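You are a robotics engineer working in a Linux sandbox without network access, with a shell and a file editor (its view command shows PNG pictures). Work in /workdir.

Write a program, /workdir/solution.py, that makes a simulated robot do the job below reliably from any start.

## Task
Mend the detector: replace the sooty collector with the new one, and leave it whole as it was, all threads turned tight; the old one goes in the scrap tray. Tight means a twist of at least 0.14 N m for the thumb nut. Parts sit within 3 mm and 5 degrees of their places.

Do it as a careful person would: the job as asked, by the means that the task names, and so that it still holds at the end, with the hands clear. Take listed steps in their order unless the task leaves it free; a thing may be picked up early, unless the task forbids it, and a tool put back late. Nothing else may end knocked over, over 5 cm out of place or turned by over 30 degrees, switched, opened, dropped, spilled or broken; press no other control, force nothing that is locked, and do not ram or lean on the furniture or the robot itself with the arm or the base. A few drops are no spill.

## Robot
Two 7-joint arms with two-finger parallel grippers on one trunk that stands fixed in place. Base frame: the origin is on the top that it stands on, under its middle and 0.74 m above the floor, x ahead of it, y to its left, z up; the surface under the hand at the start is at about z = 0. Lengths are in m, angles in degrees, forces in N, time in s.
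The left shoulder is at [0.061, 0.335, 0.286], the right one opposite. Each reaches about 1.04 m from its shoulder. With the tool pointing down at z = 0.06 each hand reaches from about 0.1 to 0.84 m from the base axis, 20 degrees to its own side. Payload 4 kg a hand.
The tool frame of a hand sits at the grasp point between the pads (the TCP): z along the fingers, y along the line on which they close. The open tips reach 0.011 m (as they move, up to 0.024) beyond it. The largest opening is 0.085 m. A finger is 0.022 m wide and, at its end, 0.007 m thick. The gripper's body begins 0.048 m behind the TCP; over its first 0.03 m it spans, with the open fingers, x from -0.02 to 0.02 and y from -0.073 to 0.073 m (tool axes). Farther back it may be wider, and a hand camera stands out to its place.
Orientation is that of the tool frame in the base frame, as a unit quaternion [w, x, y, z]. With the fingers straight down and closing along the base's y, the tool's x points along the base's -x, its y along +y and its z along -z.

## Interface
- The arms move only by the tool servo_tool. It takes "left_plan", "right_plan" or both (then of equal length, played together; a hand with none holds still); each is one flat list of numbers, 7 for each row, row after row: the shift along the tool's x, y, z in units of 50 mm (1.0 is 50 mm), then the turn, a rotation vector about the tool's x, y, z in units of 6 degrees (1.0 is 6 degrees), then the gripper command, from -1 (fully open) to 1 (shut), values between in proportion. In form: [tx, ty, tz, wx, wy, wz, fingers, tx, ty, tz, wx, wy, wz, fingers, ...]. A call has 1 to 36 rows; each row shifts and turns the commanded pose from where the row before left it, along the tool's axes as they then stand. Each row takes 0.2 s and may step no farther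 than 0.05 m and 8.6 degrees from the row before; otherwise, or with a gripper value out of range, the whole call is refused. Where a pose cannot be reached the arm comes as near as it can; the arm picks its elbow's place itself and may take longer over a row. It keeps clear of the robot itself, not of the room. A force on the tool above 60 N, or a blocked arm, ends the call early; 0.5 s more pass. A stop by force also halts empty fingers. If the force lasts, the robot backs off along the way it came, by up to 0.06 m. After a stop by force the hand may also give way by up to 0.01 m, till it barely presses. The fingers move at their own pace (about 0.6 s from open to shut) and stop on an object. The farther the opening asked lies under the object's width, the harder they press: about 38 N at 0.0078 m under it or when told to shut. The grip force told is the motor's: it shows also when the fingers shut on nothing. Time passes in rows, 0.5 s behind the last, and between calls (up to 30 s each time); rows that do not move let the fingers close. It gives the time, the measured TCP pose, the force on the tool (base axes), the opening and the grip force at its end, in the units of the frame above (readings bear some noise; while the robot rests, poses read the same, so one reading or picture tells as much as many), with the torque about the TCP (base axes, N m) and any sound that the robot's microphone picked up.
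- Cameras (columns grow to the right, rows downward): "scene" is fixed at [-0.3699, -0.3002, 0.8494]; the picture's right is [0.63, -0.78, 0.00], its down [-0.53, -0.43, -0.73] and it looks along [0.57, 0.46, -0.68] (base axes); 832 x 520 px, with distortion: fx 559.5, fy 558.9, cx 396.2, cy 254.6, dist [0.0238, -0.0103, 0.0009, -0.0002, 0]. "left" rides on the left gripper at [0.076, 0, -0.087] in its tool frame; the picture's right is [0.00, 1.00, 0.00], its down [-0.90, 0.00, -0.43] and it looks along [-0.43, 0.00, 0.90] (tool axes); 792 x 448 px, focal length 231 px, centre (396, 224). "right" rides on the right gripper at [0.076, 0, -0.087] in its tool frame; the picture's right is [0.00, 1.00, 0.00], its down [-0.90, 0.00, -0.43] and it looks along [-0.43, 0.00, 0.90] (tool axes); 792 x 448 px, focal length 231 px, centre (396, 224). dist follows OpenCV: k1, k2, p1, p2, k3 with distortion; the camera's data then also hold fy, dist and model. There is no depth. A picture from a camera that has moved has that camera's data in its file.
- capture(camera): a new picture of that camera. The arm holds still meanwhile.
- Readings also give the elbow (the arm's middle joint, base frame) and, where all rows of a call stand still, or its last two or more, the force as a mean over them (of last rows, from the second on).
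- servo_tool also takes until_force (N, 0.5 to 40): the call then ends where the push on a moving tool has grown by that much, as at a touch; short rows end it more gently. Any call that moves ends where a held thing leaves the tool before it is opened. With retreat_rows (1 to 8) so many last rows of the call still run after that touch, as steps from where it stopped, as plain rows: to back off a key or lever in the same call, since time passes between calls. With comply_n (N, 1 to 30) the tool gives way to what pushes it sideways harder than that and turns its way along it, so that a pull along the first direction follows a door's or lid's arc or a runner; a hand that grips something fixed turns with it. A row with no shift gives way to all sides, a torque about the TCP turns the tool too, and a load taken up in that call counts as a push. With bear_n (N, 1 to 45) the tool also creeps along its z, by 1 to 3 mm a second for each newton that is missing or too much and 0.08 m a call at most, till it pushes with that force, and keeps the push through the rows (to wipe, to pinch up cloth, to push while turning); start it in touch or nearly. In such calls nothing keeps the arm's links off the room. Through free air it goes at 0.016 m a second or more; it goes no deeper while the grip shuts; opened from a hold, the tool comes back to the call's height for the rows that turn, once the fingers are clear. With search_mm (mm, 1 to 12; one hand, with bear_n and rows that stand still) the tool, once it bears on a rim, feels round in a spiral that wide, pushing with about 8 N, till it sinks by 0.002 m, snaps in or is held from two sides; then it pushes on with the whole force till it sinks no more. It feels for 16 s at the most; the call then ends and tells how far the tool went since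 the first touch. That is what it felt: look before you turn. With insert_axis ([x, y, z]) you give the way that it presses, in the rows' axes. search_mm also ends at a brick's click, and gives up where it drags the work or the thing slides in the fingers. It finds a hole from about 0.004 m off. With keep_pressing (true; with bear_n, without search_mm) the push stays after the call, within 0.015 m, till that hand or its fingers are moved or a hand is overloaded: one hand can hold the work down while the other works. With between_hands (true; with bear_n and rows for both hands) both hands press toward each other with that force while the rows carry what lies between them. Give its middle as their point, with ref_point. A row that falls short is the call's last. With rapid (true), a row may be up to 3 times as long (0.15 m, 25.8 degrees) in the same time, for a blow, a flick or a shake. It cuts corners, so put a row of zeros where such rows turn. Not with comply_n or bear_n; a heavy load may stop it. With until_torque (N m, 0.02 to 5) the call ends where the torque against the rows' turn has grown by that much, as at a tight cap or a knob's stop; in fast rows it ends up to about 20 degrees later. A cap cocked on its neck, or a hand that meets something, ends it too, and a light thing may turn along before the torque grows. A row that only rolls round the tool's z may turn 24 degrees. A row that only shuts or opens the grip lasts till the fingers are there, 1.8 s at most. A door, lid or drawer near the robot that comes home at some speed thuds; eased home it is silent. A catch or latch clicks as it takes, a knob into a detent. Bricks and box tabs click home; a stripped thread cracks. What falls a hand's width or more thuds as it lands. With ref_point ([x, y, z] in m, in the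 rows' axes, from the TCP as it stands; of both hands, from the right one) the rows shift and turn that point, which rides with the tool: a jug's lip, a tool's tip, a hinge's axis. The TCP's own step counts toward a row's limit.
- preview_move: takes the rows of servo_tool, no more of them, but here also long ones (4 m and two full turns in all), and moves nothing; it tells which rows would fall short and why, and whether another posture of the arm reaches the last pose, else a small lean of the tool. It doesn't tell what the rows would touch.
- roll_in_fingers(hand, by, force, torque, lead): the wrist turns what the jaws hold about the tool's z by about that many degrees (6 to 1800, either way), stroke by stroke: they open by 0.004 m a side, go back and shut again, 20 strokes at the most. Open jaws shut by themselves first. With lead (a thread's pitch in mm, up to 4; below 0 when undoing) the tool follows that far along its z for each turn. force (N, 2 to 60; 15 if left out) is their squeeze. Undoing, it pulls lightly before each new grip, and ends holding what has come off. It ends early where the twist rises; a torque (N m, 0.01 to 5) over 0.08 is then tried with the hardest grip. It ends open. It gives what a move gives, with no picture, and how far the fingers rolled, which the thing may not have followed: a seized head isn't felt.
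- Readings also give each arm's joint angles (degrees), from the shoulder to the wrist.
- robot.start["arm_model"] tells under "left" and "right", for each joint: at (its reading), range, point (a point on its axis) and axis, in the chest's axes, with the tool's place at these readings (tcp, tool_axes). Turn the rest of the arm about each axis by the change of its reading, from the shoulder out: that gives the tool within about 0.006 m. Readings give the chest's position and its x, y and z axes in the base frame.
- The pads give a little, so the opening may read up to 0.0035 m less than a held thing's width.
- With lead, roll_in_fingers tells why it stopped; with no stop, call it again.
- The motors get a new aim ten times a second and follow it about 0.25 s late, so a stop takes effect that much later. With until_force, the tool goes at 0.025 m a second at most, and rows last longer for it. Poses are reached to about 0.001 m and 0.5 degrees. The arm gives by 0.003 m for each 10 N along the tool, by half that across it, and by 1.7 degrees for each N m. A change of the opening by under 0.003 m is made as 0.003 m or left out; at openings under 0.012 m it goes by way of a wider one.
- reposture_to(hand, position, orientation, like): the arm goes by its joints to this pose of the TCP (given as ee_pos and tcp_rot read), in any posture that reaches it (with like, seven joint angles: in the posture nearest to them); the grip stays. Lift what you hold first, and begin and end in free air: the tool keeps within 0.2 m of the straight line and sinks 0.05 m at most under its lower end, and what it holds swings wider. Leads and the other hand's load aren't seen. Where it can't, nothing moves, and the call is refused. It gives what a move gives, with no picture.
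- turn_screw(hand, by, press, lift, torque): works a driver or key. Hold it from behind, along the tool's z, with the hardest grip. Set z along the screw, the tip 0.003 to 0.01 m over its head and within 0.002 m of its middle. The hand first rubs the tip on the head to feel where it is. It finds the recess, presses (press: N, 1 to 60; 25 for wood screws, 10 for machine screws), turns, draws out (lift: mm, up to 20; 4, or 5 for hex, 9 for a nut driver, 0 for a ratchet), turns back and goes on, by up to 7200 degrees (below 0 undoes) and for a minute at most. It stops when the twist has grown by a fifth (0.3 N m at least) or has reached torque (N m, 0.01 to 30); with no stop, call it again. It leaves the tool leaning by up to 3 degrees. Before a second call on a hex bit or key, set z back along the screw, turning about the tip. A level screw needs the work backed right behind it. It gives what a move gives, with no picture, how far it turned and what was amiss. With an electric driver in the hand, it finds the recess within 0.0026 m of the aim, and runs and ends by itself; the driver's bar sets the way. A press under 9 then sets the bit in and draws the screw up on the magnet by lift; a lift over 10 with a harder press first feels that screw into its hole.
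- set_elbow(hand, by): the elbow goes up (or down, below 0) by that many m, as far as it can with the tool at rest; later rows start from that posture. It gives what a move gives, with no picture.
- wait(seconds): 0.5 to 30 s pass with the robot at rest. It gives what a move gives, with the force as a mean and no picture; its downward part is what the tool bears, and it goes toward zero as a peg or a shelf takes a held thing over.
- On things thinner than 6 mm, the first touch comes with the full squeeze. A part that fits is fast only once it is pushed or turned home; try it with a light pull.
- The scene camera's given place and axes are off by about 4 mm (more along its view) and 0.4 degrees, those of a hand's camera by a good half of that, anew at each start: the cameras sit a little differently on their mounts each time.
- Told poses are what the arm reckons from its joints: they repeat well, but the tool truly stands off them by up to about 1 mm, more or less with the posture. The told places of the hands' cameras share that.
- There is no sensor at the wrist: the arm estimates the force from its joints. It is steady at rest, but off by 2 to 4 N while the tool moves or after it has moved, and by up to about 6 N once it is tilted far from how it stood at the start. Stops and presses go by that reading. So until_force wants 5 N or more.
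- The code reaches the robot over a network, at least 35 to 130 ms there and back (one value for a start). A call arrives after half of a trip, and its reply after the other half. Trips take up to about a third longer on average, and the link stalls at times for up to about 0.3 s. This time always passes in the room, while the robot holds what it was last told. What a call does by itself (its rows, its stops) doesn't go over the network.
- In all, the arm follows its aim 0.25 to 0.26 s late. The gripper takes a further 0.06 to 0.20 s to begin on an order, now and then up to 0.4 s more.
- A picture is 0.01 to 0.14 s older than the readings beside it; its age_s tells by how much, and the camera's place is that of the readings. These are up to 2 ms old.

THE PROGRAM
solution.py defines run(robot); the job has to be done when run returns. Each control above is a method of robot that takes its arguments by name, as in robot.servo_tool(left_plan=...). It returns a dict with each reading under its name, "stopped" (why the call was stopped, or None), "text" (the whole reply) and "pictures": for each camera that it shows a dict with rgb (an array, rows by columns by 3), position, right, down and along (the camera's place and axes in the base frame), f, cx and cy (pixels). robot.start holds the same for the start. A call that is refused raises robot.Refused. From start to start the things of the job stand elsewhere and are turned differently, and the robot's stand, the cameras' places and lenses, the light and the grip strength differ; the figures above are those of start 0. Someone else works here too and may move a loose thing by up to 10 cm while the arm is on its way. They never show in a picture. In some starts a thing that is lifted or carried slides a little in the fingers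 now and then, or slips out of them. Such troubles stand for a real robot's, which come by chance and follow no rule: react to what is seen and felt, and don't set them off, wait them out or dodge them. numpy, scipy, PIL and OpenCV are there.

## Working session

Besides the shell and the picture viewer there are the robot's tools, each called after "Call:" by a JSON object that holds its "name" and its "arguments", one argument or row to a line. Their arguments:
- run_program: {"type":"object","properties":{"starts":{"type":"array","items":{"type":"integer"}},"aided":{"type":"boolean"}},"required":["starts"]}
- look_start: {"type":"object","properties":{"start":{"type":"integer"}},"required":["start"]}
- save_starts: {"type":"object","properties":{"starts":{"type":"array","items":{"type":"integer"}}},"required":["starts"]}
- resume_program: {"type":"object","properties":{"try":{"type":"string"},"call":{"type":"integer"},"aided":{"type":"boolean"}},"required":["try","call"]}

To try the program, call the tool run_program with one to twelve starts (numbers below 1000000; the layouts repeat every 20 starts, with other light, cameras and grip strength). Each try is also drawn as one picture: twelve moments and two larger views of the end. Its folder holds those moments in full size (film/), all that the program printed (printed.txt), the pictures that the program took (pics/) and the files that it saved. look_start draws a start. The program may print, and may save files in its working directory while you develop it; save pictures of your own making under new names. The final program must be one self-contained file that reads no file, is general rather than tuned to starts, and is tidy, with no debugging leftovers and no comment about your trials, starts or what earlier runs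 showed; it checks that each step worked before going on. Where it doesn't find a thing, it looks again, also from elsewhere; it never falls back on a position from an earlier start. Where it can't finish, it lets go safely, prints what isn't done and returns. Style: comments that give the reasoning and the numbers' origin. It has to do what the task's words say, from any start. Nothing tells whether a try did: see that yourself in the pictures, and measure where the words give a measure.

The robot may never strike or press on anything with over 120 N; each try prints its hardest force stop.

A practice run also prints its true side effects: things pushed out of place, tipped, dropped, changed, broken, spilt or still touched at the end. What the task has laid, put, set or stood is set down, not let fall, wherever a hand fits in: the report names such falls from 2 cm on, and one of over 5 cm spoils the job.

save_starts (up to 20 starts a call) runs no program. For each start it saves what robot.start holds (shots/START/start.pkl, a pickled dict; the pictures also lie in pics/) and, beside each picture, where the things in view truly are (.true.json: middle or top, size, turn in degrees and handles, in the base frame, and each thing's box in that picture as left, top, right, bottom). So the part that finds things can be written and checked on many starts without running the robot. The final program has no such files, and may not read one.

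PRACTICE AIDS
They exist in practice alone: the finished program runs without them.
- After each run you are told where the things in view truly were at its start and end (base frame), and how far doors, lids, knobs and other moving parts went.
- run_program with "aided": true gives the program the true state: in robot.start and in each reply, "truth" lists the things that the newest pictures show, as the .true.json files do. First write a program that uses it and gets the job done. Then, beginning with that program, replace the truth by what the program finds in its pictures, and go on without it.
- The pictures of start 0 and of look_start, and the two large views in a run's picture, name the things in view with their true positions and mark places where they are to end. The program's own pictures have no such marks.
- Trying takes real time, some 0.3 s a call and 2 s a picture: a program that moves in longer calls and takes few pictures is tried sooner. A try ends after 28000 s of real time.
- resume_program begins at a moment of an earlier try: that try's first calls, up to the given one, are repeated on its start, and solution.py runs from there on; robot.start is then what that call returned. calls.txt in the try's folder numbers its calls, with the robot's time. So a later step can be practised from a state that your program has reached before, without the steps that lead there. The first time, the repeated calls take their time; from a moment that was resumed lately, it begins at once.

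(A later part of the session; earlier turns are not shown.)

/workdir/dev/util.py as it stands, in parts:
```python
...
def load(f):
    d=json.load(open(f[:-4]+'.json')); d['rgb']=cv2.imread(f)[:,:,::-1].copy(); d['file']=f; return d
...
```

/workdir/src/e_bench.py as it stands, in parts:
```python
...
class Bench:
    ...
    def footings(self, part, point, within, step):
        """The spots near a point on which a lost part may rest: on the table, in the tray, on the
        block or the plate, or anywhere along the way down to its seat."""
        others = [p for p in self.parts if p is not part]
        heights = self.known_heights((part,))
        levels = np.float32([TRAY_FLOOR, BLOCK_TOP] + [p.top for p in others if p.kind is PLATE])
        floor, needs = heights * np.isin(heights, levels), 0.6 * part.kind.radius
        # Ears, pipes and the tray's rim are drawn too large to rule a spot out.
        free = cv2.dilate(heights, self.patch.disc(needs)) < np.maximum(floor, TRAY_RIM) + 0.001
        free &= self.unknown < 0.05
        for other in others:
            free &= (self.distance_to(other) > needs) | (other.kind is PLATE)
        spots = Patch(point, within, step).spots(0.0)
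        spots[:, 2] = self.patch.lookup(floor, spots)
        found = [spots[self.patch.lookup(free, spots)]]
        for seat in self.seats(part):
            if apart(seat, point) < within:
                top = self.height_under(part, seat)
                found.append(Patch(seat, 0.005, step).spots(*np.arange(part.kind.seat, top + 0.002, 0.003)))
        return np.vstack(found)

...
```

```bash
cd /workdir && sed -i 's/                top = self.height_under(part, seat)$/                top = max(self.height_under(part, seat), part.kind.seat)/' src/e_bench.py && export OMP_NUM_THREADS=1 OPENBLAS_NUM_THREADS=1; (timeout 570 python /tmp/r1.py 0 & timeout 570 python /tmp/r1.py 1; wait); cat > /tmp/r2.py <<'EOF'
import pickle,numpy as np,collections
R=[r for p in(0,1) for r in pickle.load(open(f'/tmp/R{p}.pkl','rb'))]
F={'edge':lambda e,i,b:e,'e+.2(i-b)':lambda e,i,b:e+.2*(i-b),'e+.3(i-b)':lambda e,i,b:e+.3*(i-b),'e+.2i-.3b':lambda e,i,b:e+.2*i-.3*b,'e+.3(i-b)+':lambda e,i,b:e+.3*np.maximum(i-b,0),'e-.3b':lambda e,i,b:e-.3*b,'e*(1.5-b)':lambda e,i,b:e*(1.5-b),'e+.3i-.4b':lambda e,i,b:e+.3*i-.4*b}
for n,f in F.items():
    G=collections.defaultdict(list)
    for r in R:
        s=f(*r['sc'].T); d=np.hypot(*(r['spots'][:,:2]-r['t']['centre'][:2]).T); ok=(d<0.008)&(np.abs(r['tilt']-r['t'].get('tilt',0))<15)
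        G[r['t']['name'][:5],r['t'].get('tilt',0)>20].append((s[ok].max() if ok.any() else 0,s[d>0.03].max() if (d>0.03).any() else 0,s[(d<0.03)&~ok].max() if ((d<0.03)&~ok).any() else 0))
    print(n)
    for k in sorted(G):
        a=np.array(G[k]); print('   ',k,len(a),'true p10/50 %.2f %.2f'%tuple(np.percentile(a[:,0],[10,50])),'false p50/90/max %.2f %.2f %.2f'%tuple(np.percentile(a[:,1],[50,90,100])),'top1 %.2f'%np.mean(a[:,0]>a[:,1]),'rightpose %.2f'%np.mean(a[:,0]>a[:,2]))
EOF
python /tmp/r2.py
```

```text
60
61
edge
    ('detec', False) 8 true p10/50 0.10 0.45 false p50/90/max 0.26 0.29 0.32 top1 0.75 rightpose 0.75
    ('insul', False) 10 true p10/50 0.47 0.58 false p50/90/max 0.33 0.34 0.35 top1 1.00 rightpose 1.00
    ('insul', True) 5 true p10/50 0.00 0.00 false p50/90/max 0.39 0.44 0.45 top1 0.00 rightpose 0.00
    ('new c', False) 22 true p10/50 0.33 0.40 false p50/90/max 0.24 0.28 0.30 top1 1.00 rightpose 1.00
    ('new c', True) 12 true p10/50 0.18 0.22 false p50/90/max 0.25 0.30 0.35 top1 0.25 rightpose 0.33
    ('sooty', False) 7 true p10/50 0.30 0.57 false p50/90/max 0.25 0.29 0.29 top1 1.00 rightpose 1.00
    ('thumb', False) 44 true p10/50 0.42 0.55 false p50/90/max 0.14 0.33 0.42 top1 1.00 rightpose 0.93
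    ('thumb', True) 13 true p10/50 0.46 0.50 false p50/90/max 0.24 0.30 0.31 top1 1.00 rightpose 0.69
e+.2(i-b)
    ('detec', False) 8 true p10/50 0.13 0.57 false p50/90/max 0.28 0.32 0.35 top1 0.75 rightpose 0.75
    ('insul', False) 10 true p10/50 0.59 0.72 false p50/90/max 0.39 0.41 0.41 top1 1.00 rightpose 1.00
    ('insul', True) 5 true p10/50 0.00 0.00 false p50/90/max 0.45 0.53 0.56 top1 0.00 rightpose 0.00
    ('new c', False) 22 true p10/50 0.43 0.55 false p50/90/max 0.31 0.35 0.37 top1 1.00 rightpose 1.00
    ('new c', True) 12 true p10/50 0.28 0.31 false p50/90/max 0.33 0.37 0.43 top1 0.42 rightpose 0.25
    ('sooty', False) 7 true p10/50 0.34 0.70 false p50/90/max 0.30 0.38 0.38 top1 1.00 rightpose 1.00
    ('thumb', False) 44 true p10/50 0.50 0.64 false p50/90/max 0.21 0.38 0.52 top1 1.00 rightpose 0.93
    ('thumb', True) 13 true p10/50 0.59 0.63 false p50/90/max 0.30 0.35 0.39 top1 1.00 rightpose 0.69
e+.3(i-b)
    ('detec', False) 8 true p10/50 0.15 0.62 false p50/90/max 0.33 0.36 0.36 top1 0.75 rightpose 0.75
    ('insul', False) 10 true p10/50 0.66 0.79 false p50/90/max 0.44 0.45 0.45 top1 1.00 rightpose 1.00
    ('insul', True) 5 true p10/50 0.00 0.00 false p50/90/max 0.48 0.59 0.61 top1 0.00 rightpose 0.00
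    ('new c', False) 22 true p10/50 0.48 0.63 false p50/90/max 0.37 0.40 0.44 top1 1.00 rightpose 1.00
    ('new c', True) 12 true p10/50 0.34 0.36 false p50/90/max 0.37 0.41 0.47 top1 0.42 rightpose 0.17
    ('sooty', False) 7 true p10/50 0.36 0.76 false p50/90/max 0.35 0.44 0.44 top1 1.00 rightpose 1.00
    ('thumb', False) 44 true p10/50 0.53 0.68 false p50/90/max 0.24 0.44 0.57 top1 1.00 rightpose 0.95
    ('thumb', True) 13 true p10/50 0.65 0.68 false p50/90/max 0.34 0.41 0.46 top1 1.00 rightpose 0.62
e+.2i-.3b
    ('detec', False) 8 true p10/50 0.11 0.54 false p50/90/max 0.25 0.28 0.28 top1 0.75 rightpose 0.75
    ('insul', False) 10 true p10/50 0.58 0.69 false p50/90/max 0.36 0.37 0.38 top1 1.00 rightpose 1.00
    ('insul', True) 5 true p10/50 0.00 0.00 false p50/90/max 0.39 0.51 0.53 top1 0.00 rightpose 0.00
    ('new c', False) 22 true p10/50 0.38 0.53 false p50/90/max 0.28 0.31 0.34 top1 1.00 rightpose 1.00
    ('new c', True) 12 true p10/50 0.24 0.26 false p50/90/max 0.29 0.32 0.38 top1 0.42 rightpose 0.17
    ('sooty', False) 7 true p10/50 0.33 0.67 false p50/90/max 0.28 0.35 0.35 top1 1.00 rightpose 1.00
    ('thumb', False) 44 true p10/50 0.48 0.61 false p50/90/max 0.18 0.34 0.47 top1 1.00 rightpose 0.95
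    ('thumb', True) 13 true p10/50 0.55 0.59 false p50/90/max 0.25 0.32 0.37 top1 1.00 rightpose 0.62
e+.3(i-b)+
    ('detec', False) 8 true p10/50 0.15 0.62 false p50/90/max 0.33 0.36 0.36 top1 0.75 rightpose 0.75
    ('insul', False) 10 true p10/50 0.66 0.79 false p50/90/max 0.44 0.45 0.45 top1 1.00 rightpose 1.00
    ('insul', True) 5 true p10/50 0.00 0.00 false p50/90/max 0.48 0.59 0.61 top1 0.00 rightpose 0.00
    ('new c', False) 22 true p10/50 0.48 0.63 false p50/90/max 0.37 0.40 0.44 top1 1.00 rightpose 1.00
    ('new c', True) 12 true p10/50 0.34 0.36 false p50/90/max 0.37 0.41 0.47 top1 0.42 rightpose 0.17
    ('sooty', False) 7 true p10/50 0.36 0.76 false p50/90/max 0.35 0.44 0.44 top1 1.00 rightpose 1.00
    ('thumb', False) 44 true p10/50 0.53 0.68 false p50/90/max 0.24 0.44 0.57 top1 1.00 rightpose 0.95
    ('thumb', True) 13 true p10/50 0.65 0.68 false p50/90/max 0.34 0.41 0.46 top1 1.00 rightpose 0.62
e-.3b
    ('detec', False) 8 true p10/50 0.03 0.39 false p50/90/max 0.12 0.14 0.16 top1 0.75 rightpose 0.75
    ('insul', False) 10 true p10/50 0.43 0.49 false p50/90/max 0.22 0.23 0.24 top1 1.00 rightpose 1.00
    ('insul', True) 5 true p10/50 0.00 0.00 false p50/90/max 0.22 0.34 0.37 top1 0.00 rightpose 0.00
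    ('new c', False) 22 true p10/50 0.18 0.33 false p50/90/max 0.13 0.17 0.18 top1 1.00 rightpose 1.00
    ('new c', True) 12 true p10/50 0.04 0.07 false p50/90/max 0.13 0.15 0.20 top1 0.17 rightpose 0.17
    ('sooty', False) 7 true p10/50 0.29 0.48 false p50/90/max 0.15 0.19 0.19 top1 1.00 rightpose 1.00
    ('thumb', False) 44 true p10/50 0.38 0.45 false p50/90/max 0.05 0.17 0.27 top1 1.00 rightpose 0.93
    ('thumb', True) 13 true p10/50 0.36 0.40 false p50/90/max 0.10 0.14 0.18 top1 1.00 rightpose 0.62
e*(1.5-b)
    ('detec', False) 8 true p10/50 0.11 0.57 false p50/90/max 0.26 0.28 0.31 top1 0.75 rightpose 0.75
    ('insul', False) 10 true p10/50 0.64 0.70 false p50/90/max 0.36 0.38 0.38 top1 1.00 rightpose 1.00
    ('insul', True) 5 true p10/50 0.00 0.00 false p50/90/max 0.37 0.52 0.56 top1 0.00 rightpose 0.00
    ('new c', False) 22 true p10/50 0.33 0.49 false p50/90/max 0.26 0.29 0.31 top1 1.00 rightpose 1.00
    ('new c', True) 12 true p10/50 0.19 0.22 false p50/90/max 0.27 0.29 0.35 top1 0.25 rightpose 0.17
    ('sooty', False) 7 true p10/50 0.44 0.69 false p50/90/max 0.28 0.33 0.33 top1 1.00 rightpose 1.00
    ('thumb', False) 44 true p10/50 0.57 0.65 false p50/90/max 0.17 0.30 0.42 top1 1.00 rightpose 0.93
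    ('thumb', True) 13 true p10/50 0.52 0.57 false p50/90/max 0.23 0.27 0.32 top1 1.00 rightpose 0.62
e+.3i-.4b
    ('detec', False) 8 true p10/50 0.13 0.60 false p50/90/max 0.29 0.30 0.32 top1 0.75 rightpose 0.75
    ('insul', False) 10 true p10/50 0.65 0.76 false p50/90/max 0.40 0.42 0.43 top1 1.00 rightpose 1.00
    ('insul', True) 5 true p10/50 0.00 0.00 false p50/90/max 0.44 0.57 0.59 top1 0.00 rightpose 0.00
    ('new c', False) 22 true p10/50 0.43 0.59 false p50/90/max 0.33 0.36 0.41 top1 1.00 rightpose 1.00
    ('new c', True) 12 true p10/50 0.29 0.32 false p50/90/max 0.35 0.37 0.42 top1 0.42 rightpose 0.17
    ('sooty', False) 7 true p10/50 0.35 0.73 false p50/90/max 0.33 0.41 0.41 top1 1.00 rightpose 1.00
    ('thumb', False) 44 true p10/50 0.51 0.65 false p50/90/max 0.22 0.40 0.52 top1 1.00 rightpose 0.95
    ('thumb', True) 13 true p10/50 0.61 0.65 false p50/90/max 0.28 0.38 0.43 top1 1.00 rightpose 0.62
```

```bash
cd /workdir && wc -l src/*.py && cat src/a_head.py src/b_parts.py
```

```text
   58 src/a_head.py
   64 src/b_parts.py
  337 src/c_vision.py
  171 src/d_hand.py
  179 src/e_bench.py
  101 src/f_grasp.py
  606 src/g_job.py
 1516 total
"""Replace the sooty collector of the flame detector and put the detector together again.

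From the bottom up the detector is: base, lower insulator ring, collector, upper ring, chimney,
clamp plate and two thumb nuts. One hand takes it apart down to the collector, stands the parts on
bare table, sets the old collector into the scrap tray and builds the stack up again on the new one.
All places come from the camera on that hand. Lengths are in m and angles in degrees.
"""
from contextlib import suppress
from dataclasses import dataclass, replace
from functools import cached_property, lru_cache
from typing import NamedTuple

import cv2
import numpy as np
from scipy import ndimage
from scipy.optimize import least_squares
from scipy.spatial.transform import Rotation

UP = np.array([0.0, 0.0, 1.0])


class Failure(Exception):
    """A step that could not be done; the text says which."""


class Lost(Exception):
    """The part is not, or no longer, between the fingers."""


def turn(yaw, tilt=0.0):
    """The rotation by `tilt` about y and then by `yaw` about z: it leans z toward that yaw."""
    (cy, ct), (sy, st) = np.cos(np.radians([yaw, tilt])), np.sin(np.radians([yaw, tilt]))
    return np.array([[cy * ct, -sy, cy * st], [sy * ct, cy, sy * st], [-st, 0.0, ct]])


def heading(degrees):
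    """The level unit vectors at these angles from the base's x."""
    a = np.radians(degrees)
    return np.stack([np.cos(a), np.sin(a), np.zeros_like(a)], axis=-1)


def wrap(degrees, period=360.0):
    return (degrees + period / 2) % period - period / 2


def unit(vectors):
    return vectors / np.maximum(np.linalg.norm(vectors, axis=-1, keepdims=True), 1e-12)


def raised(pose, z):
    """The same point, place or pose at another height."""
    return np.r_[pose[:2], z, pose[3:]]


def apart(a, b):
    """The distance of two points as seen from above."""
    return float(np.hypot(a[0] - b[0], a[1] - b[1]))


# ------------------------------------------------------------------------------------------------
# The parts. Sizes were measured with the hand camera and the jaws; heights count from a part's foot.
# A part's place is (x, y, z, yaw, tilt): the middle of its foot, and how its axis leans.
# ------------------------------------------------------------------------------------------------

@dataclass(frozen=True)
class Kind:
    sections: tuple    # coaxial cylinders as (radius, from, to); the jaws hold the last
    width: float       # what the jaws read when they hold it upright
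    reach: float       # how far below its top the fingertips may go, short of a shoulder or the table
    seat: float        # the height of its foot when it is in place on the detector
    channel: str       # the colour channel in which its top stands out
    rims: tuple = ()   # the edges of its top face: (radius, 1 if brighter outward, -1 if darker, 0 if either)
    foot_bore: float = 0.0
    tilts: tuple = (0.0,)   # at which it can rest: on its foot, on two of its edges, on its top

    @property
    def height(self):
        return max(top for _, _, top in self.sections)

    @property
    def radius(self):
        return max(radius for radius, _, _ in self.sections)

    @property
    def lid(self):
        """Its top face alone, for where the rest is hidden."""
        return replace(self, sections=((self.rims[1][0], self.height - 0.001, self.height),), foot_bore=0.0)

    def span(self, tilt):
        """How far it reaches below and above the middle of its foot at a tilt."""
        side, _, up = turn(0, tilt)[:, 2]
        corners = [h * up + s * radius * side for radius, *ends in self.sections for h in ends for s in (-1, 1)]
        return -min(corners), max(corners)

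    def resting(self, spot, yaw=0.0, tilt=0.0):
        """Its place when it rests with its middle over a spot (x, y, z) of a level face."""
        back = self.height / 2 * turn(yaw, tilt)[:2, 2]
        return np.array([*(spot[:2] - back), spot[2] + self.span(tilt)[0], yaw, tilt])

    def spot(self, place):
        """The reverse of `resting`."""
        ahead = self.height / 2 * turn(*place[3:])[:2, 2]
        return np.array([*(place[:2] + ahead), place[2] - self.span(place[4])[0]])


NUT = Kind(((0.006, 0, 0.006), (0.011, 0.004, 0.014)), width=0.0216, reach=0.0115, seat=0.090,
           channel="warm", rims=((0.0032, 1), (0.0105, -1)), foot_bore=0.0034, tilts=(0.0, 40.0, 90.0, 180.0))
PLATE = Kind(((0.021, 0, 0.010),), width=0.042, reach=0.0095, seat=0.080, channel="brass")
CHIMNEY = Kind(((0.022, 0, 0.030), (0.014, 0.020, 0.066)), width=0.028, reach=0.032, seat=0.050,
               channel="grey", rims=((0.0094, 1), (0.013, 0)), foot_bore=0.017, tilts=(0.0, 90.0, 102.5, 180.0))
RING = Kind(((0.015, 0, 0.014),), width=0.0292, reach=0.012, seat=0.059,
            channel="grey", rims=((0.0082, 1), (0.0149, -1)), foot_bore=0.0082, tilts=(0.0, 90.0))
COLLECTOR = Kind(((0.013, 0.008, 0.011), (0.008, 0, 0.044)), width=0.0152, reach=0.029, seat=0.048,
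                 channel="grey", rims=((0.00485, 1), (0.0072, 0)), foot_bore=0.005, tilts=(0.0, 98.5, 180.0))
SOOTY = replace(COLLECTOR, rims=((0.00485, 1), (0.0076, 1)))      # darker than what lies around it

PLATE_SIZE = np.array([0.128, 0.042])       # its "radius" above is half its width
BLOCK_SIZE, BLOCK_TOP = np.array([0.140, 0.064]), 0.030
STUD_OFFSET = 0.050       # each stud from the detector's axis
NUT_LOOSE = 0.096         # the foot of a nut that is off its thread and rests on the stud's plain tip
TRAY_SIZE, TRAY_RIM, TRAY_FLOOR = np.array([0.130, 0.100]), 0.026, 0.004
```

```bash
cd /workdir && cat src/c_vision.py
```

```text
# ------------------------------------------------------------------------------------------------
# Seeing. There is no depth, but the parts' shapes and the heights of what they rest on are known,
# so their edges are drawn into the picture for each place in question and compared with it.
# ------------------------------------------------------------------------------------------------

DARK = 0.4                      # the black gripper is less bright than this, with the table as 1
GRAIN = 0.015                   # the slope a pixel, on that scale, up to which an edge may be grain
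EDGE, BORE, FLAT = range(3)     # along a line of a part, a picture shows: an edge, a dark hole, no edge


class Patch:
    """A level grid of points around a centre; rows run along y, columns along x."""

    def __init__(self, centre, half, step):
        self.step = step
        n = int(np.ceil(half / step))
        self.origin = np.array(centre[:2], float) - n * step
        line = np.arange(2 * n + 1) * step
        self.xy = np.stack(np.meshgrid(line, line), axis=-1) + self.origin

    def at(self, z):
        return np.dstack([self.xy, np.full(self.xy.shape[:2], z)])

    def spots(self, *heights):
        return np.vstack([self.at(z).reshape(-1, 3) for z in heights])

    def lookup(self, grid, points):
        """The values of a grid over this patch at the nearest cells to these points."""
        cell = np.clip(np.rint((points[..., :2] - self.origin) / self.step), 0, len(grid) - 1).astype(int)
        return grid[cell[..., 1], cell[..., 0]]

    def disc(self, radius):
        size = 2 * int(round(radius / self.step)) + 1
        return cv2.getStructuringElement(cv2.MORPH_ELLIPSE, (size, size))


class View:
    """A picture of the hand camera, taken with the TCP at `tcp`. `mount`, one array shared by all
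    views, is how the camera truly sits against its told place: a shift and a rotation vector in the
    camera's axes, and a level shift in the base's."""

    def __init__(self, picture, tcp, mount, table_colour=None):
        rgb = picture["rgb"].astype(np.float32)
        # The grey table fills most of the upper half of a picture, so it sets white and exposure.
        self.table_colour = np.median(rgb[:220], axis=(0, 1)) if table_colour is None else table_colour
        self.rgb = rgb / self.table_colour.astype(np.float32)
        r, g, b = np.moveaxis(self.rgb, 2, 0)
        self.channels = {"grey": (r + g + b) / 3, "brass": (r + g) / 2 - b, "red": r - g, "warm": (r + g - b) / 2}
        grey = cv2.GaussianBlur(self.channels["grey"], (0, 0), 1.2)
        slope = np.hypot(cv2.Sobel(grey, cv2.CV_32F, 1, 0), cv2.Sobel(grey, cv2.CV_32F, 0, 1)) / 8
        tint = cv2.GaussianBlur(np.hypot(self.channels["brass"], self.channels["red"]), (0, 0), 1.5)
        # Shadows and sheen change the table by under 2 % a pixel.
        self.channels["plain"] = np.float32((slope < 0.02 * np.maximum(grey, 0.7)) & (tint < 0.15))
        self.told = np.array(picture["position"], float)
        axes = np.array([picture["right"], picture["down"], picture["along"]]).T
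        self.axes = Rotation.from_matrix(axes).as_matrix()
        self.focal, self.centre = picture["f"], np.array([picture["cx"], picture["cy"]])
        self.tcp, self.mount = tcp, mount

    @property
    def eye(self):
        return self.told + self.axes @ self.mount[:3] + [*self.mount[6:], 0.0]

    def project(self, points):
        q = (points - self.eye) @ (self.axes @ Rotation.from_rotvec(self.mount[3:6]).as_matrix())
        return q[..., :2] / np.maximum(q[..., 2:], 1e-3) * self.focal + self.centre

    def sample(self, channel, points):
        """A channel at a 2-D array of points; NaN where they lie outside the picture."""
        uv = self.project(points).astype(np.float32)
        return cv2.remap(self.channels[channel], uv[..., 0], uv[..., 1], cv2.INTER_CUBIC,
                         borderMode=cv2.BORDER_CONSTANT, borderValue=np.nan)

    def pixel(self, point):
        """The width of a pixel at this point."""
        return float(np.linalg.norm(point - self.eye)) / self.focal

    @cached_property
    def yellow(self):
        """1 on and right beside brass, whose tint is over a quarter of the table's brightness even in shade."""
        return cv2.dilate(np.float32(self.channels["brass"] > 0.25), np.ones((3, 3)))

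    @cached_property
    def edges(self):
        """Four numbers a pixel: the direction across an edge with its angle doubled, so that it is
        the same whichever side is brighter, and the plain direction toward the brighter side."""
        smooth = cv2.GaussianBlur(np.sqrt(self.rgb), (0, 0), 0.6)     # the root lifts dark parts
        dx, dy = (cv2.Sobel(smooth, cv2.CV_32F, *order) / 8 for order in ((1, 0), (0, 1)))
        doubled = np.dstack([(dx * dx - dy * dy).mean(axis=2), (2 * dx * dy).mean(axis=2)])
        slope = np.linalg.norm(doubled, axis=2, keepdims=True) ** 0.5
        # Against the steepest slope nearby only an edge's crest counts in full, and grain hardly at all.
        scale = cv2.dilate(slope, np.ones((3, 3)))[..., None] + GRAIN
        return np.float32(np.dstack([unit(doubled) * slope, dx.mean(axis=2), dy.mean(axis=2)]) / scale)


def outline(kind, place, eye):
    """What shows of a round part from the eye: points counted from its foot, their tangents and
    their roles. A circle's tangents run anticlockwise as seen from the eye."""
    axes = turn(*place[3:])
    eye = axes.T @ (eye - place[:3])
    lines = []

    def circle(radius, h, role):
        out = heading(np.linspace(0, 360, 8 + int(radius / 0.0007), endpoint=False))
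        lines.append((radius * out + h * UP, np.cross(UP, out) * np.sign(eye[2] - h), np.full(len(out), role)))

    (bore, _), (rim, _) = kind.rims
    circle(bore, kind.height, BORE)
    circle(kind.foot_bore, 0.0, BORE)
    if rim - bore > 0.006:
        circle(bore + 0.003, kind.height, FLAT)      # where a nut on its head would show its collar
    for radius, low, high in kind.sections:
        circle(radius, low, EDGE)
        circle(radius, high, EDGE)
        if np.linalg.norm(unit(eye)[:2]) > 0.35:     # its sides, unless it is seen end on
            along = np.outer(np.arange(low + 0.002, high, 0.003), UP)
            for side in np.outer((-radius, radius), unit(np.cross(UP, eye))):
                lines.append((side + along, np.tile(UP, (len(along), 1)), np.full(len(along), EDGE)))
    points, tangents, roles = (np.concatenate(column) for column in zip(*lines))
    rays = points[:, None] + np.geomspace(0.001, 0.06, 14)[:, None] * unit(eye - points)[:, None]
    out, h = np.hypot(rays[..., 0], rays[..., 1]), rays[..., 2]
    shown = ~np.any([(out < r - 0.0002) & (h > low) & (h < high) for r, low, high in kind.sections], axis=(0, 2))
    return points[shown] @ axes.T, tangents[shown] @ axes.T, roles[shown]


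def match(view, kind, spots, yaw, tilt):
    """For each of these spots, which lie close together: how well a part resting there would match,
    from 0 (as by chance) to 1 (sharp edges all along its outline, and its bore dark)."""
    middle = spots.mean(axis=0)
    place = kind.resting(middle, yaw, tilt)
    points, tangents, roles = outline(kind, place, view.eye)
    points = points + place[:3]
    across = unit(view.project(points + 0.001 * tangents) - view.project(points))[:, ::-1] * [-1, 1]
    doubled = np.c_[across[:, 0] ** 2 - across[:, 1] ** 2, 2 * across.prod(axis=1)]
    wanted = np.c_[doubled * (1.0 * (roles == EDGE) - (roles == FLAT))[:, None], across * (roles == BORE)[:, None]]
    uv = np.float32(view.project(points + (spots - middle)[:, None]))
    found = cv2.remap(view.edges, uv[..., 0], uv[..., 1], cv2.INTER_LINEAR)
    scores = found.reshape(len(spots), -1) @ wanted.ravel() / np.sum(roles != FLAT)
    if kind.channel == "warm":      # brass: at least half of its lines have to run through yellow
        scores *= np.minimum(2 * cv2.remap(view.yellow, uv[..., 0], uv[..., 1], cv2.INTER_LINEAR).mean(axis=1), 1)
    return scores


def best_places(views, kind, spots, attitudes, count=1):
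    """The (score, place) that match all the views best, at least 0.015 apart."""
    tiles = np.unique(np.floor((spots - spots.min(axis=0)) / 0.05), axis=0, return_inverse=True)[1].ravel()
    scores = np.zeros((len(spots), len(attitudes)))
    for tile in np.unique(tiles):
        for column, attitude in enumerate(attitudes):
            scores[tiles == tile, column] = np.mean(
                [match(view, kind, spots[tiles == tile], *attitude) for view in views], axis=0)
    found = []
    for _ in range(count):
        row, column = np.unravel_index(scores.argmax(), scores.shape)
        found.append((float(scores[row, column]), kind.resting(spots[row], *attitudes[column])))
        scores[np.linalg.norm(spots - spots[row], axis=1) < 0.015] = -1
    return found


def find_rectangle(mask, patch, size):
    """Where a rectangle is best filled by the mask and clear of it all round: (score, point, yaw)."""
    border = 0.012
    local = Patch((0, 0), np.hypot(*size) / 2 + 2 * border, patch.step).xy
    best = (-1.0, None, None)
    for yaw in np.arange(0, 180, 4.0):
        outside = (np.abs(local @ turn(yaw)[:2, :2]) - size / 2).max(axis=-1)
        inner, outer = outside < 0, (outside > border / 2) & (outside < 1.5 * border)
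        kernel = (inner / inner.sum() - outer / outer.sum()).astype(np.float32)
        score = cv2.filter2D(mask.astype(np.float32), -1, kernel, borderType=cv2.BORDER_CONSTANT)
        cell = np.unravel_index(score.argmax(), score.shape)
        if score[cell] > best[0]:
            best = (float(score[cell]), patch.xy[cell], yaw)
    return best


def tinted(view, patch, z, channel, sign):
    """1 where the plane at height z is strongly coloured (blue plate, red tray), else 0;
    a half where the black gripper or the picture's border hides it."""
    points = patch.at(z)
    grey, tint = (np.nan_to_num(view.sample(name, points)) for name in ("grey", channel))
    return np.where(sign * tint > 0.6 * grey + 0.05, 1.0, np.where(grey < DARK, 0.5, 0.0))


def locate(views, kind, spots, count=1):
    """The likeliest (score, place) of a part that rests on one of these spots in any of its ways."""
    low, high = spots.min(axis=0), spots.max(axis=0)
    if kind is not PLATE:
        # From afar the rims are 8 pixels in radius, and 10 degrees move them by little over one.
        step = 20.0 if (high - low)[:2].max() > 0.1 else 10.0
        attitudes = [(yaw, tilt) for tilt in kind.tilts for yaw in (np.arange(0, 360, step) if tilt % 180 else [0.0])]
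        return best_places(views, kind, spots, attitudes, count)
    patch, found = Patch((low + high) / 2, (high - low)[:2].max() / 2 + 0.09, 0.003), []
    for z in np.unique(spots[:, 2]):
        blue = np.mean([tinted(view, patch, z + PLATE.height, "brass", -1) for view in views], axis=0)
        score, point, yaw = find_rectangle(blue, patch, PLATE_SIZE)
        found.append((0.7 * score, np.array([*point, z, yaw, 0.0])))     # on the scale of the other scores
    return [max(found, key=lambda entry: entry[0])]


def top_edges(kind, view, place):
    """The edges by which an upright part is measured: points, outward normals and signs."""
    top = place[2] + kind.height
    if kind.rims:
        normals = heading(np.arange(0, 360, 7.5))
        points = [raised(place[:3], top) + radius * normals for radius, sign in kind.rims if sign]
        signs = np.repeat([sign for _, sign in kind.rims if sign], len(normals))
        return np.vstack(points), np.tile(normals, (len(points), 1)), signs
    points, normals = [], []
    for quarter, count in enumerate((10, 24, 10, 24)):
        normal, along = heading(place[3] + 90.0 * quarter), heading(place[3] + 90.0 * quarter + 90)
        out, length = np.roll(PLATE_SIZE, quarter) / 2
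        middle = place[:3] + out * normal
        # The plate's sides are blue too: where one faces the camera, blue ends at its lower edge.
        middle[2] = place[2] if normal @ (view.eye - middle) > 0 else top
        points.append(middle + np.linspace(-0.9, 0.9, count)[:, None] * length * along)
        normals.append(np.tile(normal, (count, 1)))
    return np.vstack(points), np.vstack(normals), np.ones(68)


class Edges:
    """The picture's edges next to those of a part's top, looked for within `reach` across them."""

    def __init__(self, view, kind, place, reach):
        self.view, self.kind = view, kind
        points, normals, self.signs = top_edges(kind, view, place)
        step, margin = 0.0001, 8
        offsets = np.arange(-round(reach / step) - margin, round(reach / step) + margin + 1) * step
        profiles = view.sample(kind.channel, points[:, None] + offsets[:, None] * normals[:, None])
        slopes = np.nan_to_num(ndimage.gaussian_filter1d(profiles, 3, axis=1, order=1, mode="nearest"))
        slopes = (slopes * self.signs[:, None])[:, margin:-margin]
        best = slopes.argmax(axis=1)
        found = points + offsets[best + margin, None] * normals
        self.pixels = view.project(found)
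        self.across = unit(view.project(found + step * np.cross(UP, normals)) - self.pixels)[:, ::-1] * [1, -1]
        self.outward = np.sign(((view.project(found + step * normals) - self.pixels) * self.across).sum(axis=1))
        # An edge counts in full from 8 % of the table's brightness a pixel; grain makes about 2 %.
        contrast = slopes.max(axis=1) / step * view.pixel(points[0])
        self.weights = np.clip(contrast / 0.08, 0, 1) * ((best > 0) & (best < slopes.shape[1] - 1))

    def misses(self, place, bloom):
        """In pixels. Blur makes bright faces look wider all round, by `bloom` pixels."""
        drawn = self.view.project(top_edges(self.kind, self.view, place)[0])
        return ((drawn - self.pixels) * self.across).sum(axis=1) - bloom * self.signs * self.outward

    def residuals(self, place, bloom):
        """Damped beyond a third of a pixel, so that stray edges pull no harder than good ones."""
        misses = self.misses(place, bloom)
        return self.weights * misses / np.sqrt(1 + np.abs(misses) / 0.3)

    def agreement(self, place, bloom):
        return float(np.mean(self.weights * (np.abs(self.misses(place, bloom)) < 0.7)))


def on_rims(view, kind, place):
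    """The place within 0.002 at which a round part's rims show best. Contrast counts only up to a
    point, so that a faint whole circle beats a glint on the chamfer beside it."""
    points, normals, signs = top_edges(kind, view, place)
    shifts, across = Patch((0, 0), 0.002, 0.0002).spots(0.0), 0.6 * view.pixel(points[0]) * normals
    outer, inner = (view.sample(kind.channel, points + shifts[:, None] + side * across) for side in (1, -1))
    contrast = np.nan_to_num(outer - inner) * signs
    return np.r_[place[:3] + shifts[(contrast / (np.abs(contrast) + 0.1)).mean(axis=1).argmax()], place[3:]]


def fit(views, kind, place):
    """Refine an upright part's place on the edges of its top; also gives the share that agree.
    One view can't tell height from distance, so the height is set free only with several."""
    start = np.array([*(on_rims(views[-1], kind, place) if kind.rims else place)[:4], 0.0])
    doubt = np.array([0.02, 0.02, 0.001 if len(views) > 1 else 0.00001, 20.0, 0.3])
    x = start
    for reach in (0.001, 0.001) if kind.rims else (0.006, 0.003, 0.0012):
        edges = [Edges(view, kind, x, reach) for view in views]
        x = least_squares(lambda v: np.concatenate([e.residuals(v, v[4]) for e in edges] + [(v - start) / doubt]),
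                          x, x_scale=doubt).x
    return np.r_[x[:4], 0.0], float(np.mean([e.agreement(x, x[4]) for e in edges]))


def stray(view, kind, believed, lowest):
    """How far from its believed place an upright part shows, if it may be up to 0.012 higher or
    `lowest` lower. The camera looks at a slant, so a change of height shows as two thirds as much."""
    if kind is PLATE:
        place, agree = fit([view], kind, believed)
        return apart(place, believed) if agree > 0.5 else np.inf
    top = believed[2] + kind.height
    spots = Patch(believed, 0.004, 0.001).spots(*(top - 0.001 + np.arange(-lowest, 0.012, 0.002)))
    ray = best_places([view], kind.lid, spots, [(0.0, 0.0)])[0][1][:3] + kind.height * UP - view.eye
    # The point at the believed height that lies in the same line of sight.
    guess = np.r_[(view.eye + ray * (top - view.eye[2]) / ray[2])[:2], believed[2:]]
    return apart(fit([view], kind, guess)[0], believed)


def calibrate(views, centre, yaw):
    """Fit the camera's mount together with the places of both nuts and the chimney.

    Turning the hand about the vertical shows the mount's sideways error; the studs' known
    distance gives the scale and with it the camera's height. Returns the three points and the
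    share of edges that agree.
    """
    kinds, mount = (NUT, NUT, CHIMNEY), views[0].mount
    # The camera rides on the hand, so what doesn't turn of its told distance from the TCP is an error.
    terms = np.vstack([np.c_[view.axes, -np.eye(3, 2)] for view in views])
    mount[6:] = np.linalg.lstsq(terms, np.ravel([view.told - view.tcp for view in views]), rcond=None)[0][3:]
    points = [centre + side * STUD_OFFSET * heading(yaw)[:2] for side in (-1, 1, 0)]
    # Each picture alone first, as the raw mount may be off by more than an edge search reaches.
    edges = []
    for view in views:
        for kind, point in zip(kinds, points):
            spots = Patch(point, 0.012, 0.001).spots(kind.seat + kind.height - 0.001)
            guess = best_places([view], kind.lid, spots, [(0.0, 0.0)])[0][1]
            edges.append(Edges(view, kind, fit([view], kind, guess)[0], 0.0012))

    def places(x):
        mount[:6] = x[:6]
        return [np.array([*x[6 + 2 * i:8 + 2 * i], kind.seat, 0]) for i, kind in enumerate(kinds)] * len(views)

    def residuals(x):
        span = np.linalg.norm(x[6:8] - x[8:10]) - 2 * STUD_OFFSET
        priors = np.r_[x[:3] / 0.004, x[3:6] / 0.005, span / 0.00005, x[12] / 0.3]
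        return np.concatenate([e.residuals(place, x[12]) for e, place in zip(edges, places(x))] + [priors])

    x = least_squares(residuals, np.r_[mount[:6], np.ravel(points), 0], x_scale=np.r_[np.full(12, 0.001), 0.3]).x
    agree = np.mean([e.agreement(place, x[12]) for e, place in zip(edges, places(x))])
    return x[6:12].reshape(3, 2), float(agree)


def bare_table(view, patch, seed):
    """Where the picture shows plain grey table that hangs together with the cells in `seed`."""
    plain = np.uint8(np.nan_to_num(view.sample("plain", patch.at(0.0))) > 0.5)
    # Opening cuts the narrow necks through which the table would leak into other pale faces.
    _, labels = cv2.connectedComponents(cv2.morphologyEx(plain, cv2.MORPH_OPEN, patch.disc(0.010)))
    return np.isin(labels, np.unique(labels[seed])) & (labels > 0)


def vanished(view, kind, place):
    """Whether the picture shows plain table, and not the gripper, where an upright part's top should be."""
    points = top_edges(kind, view, place)[0][None]
    return np.mean((view.sample("plain", points) > 0.5) & (view.sample("grey", points) > DARK)) > 0.9
```

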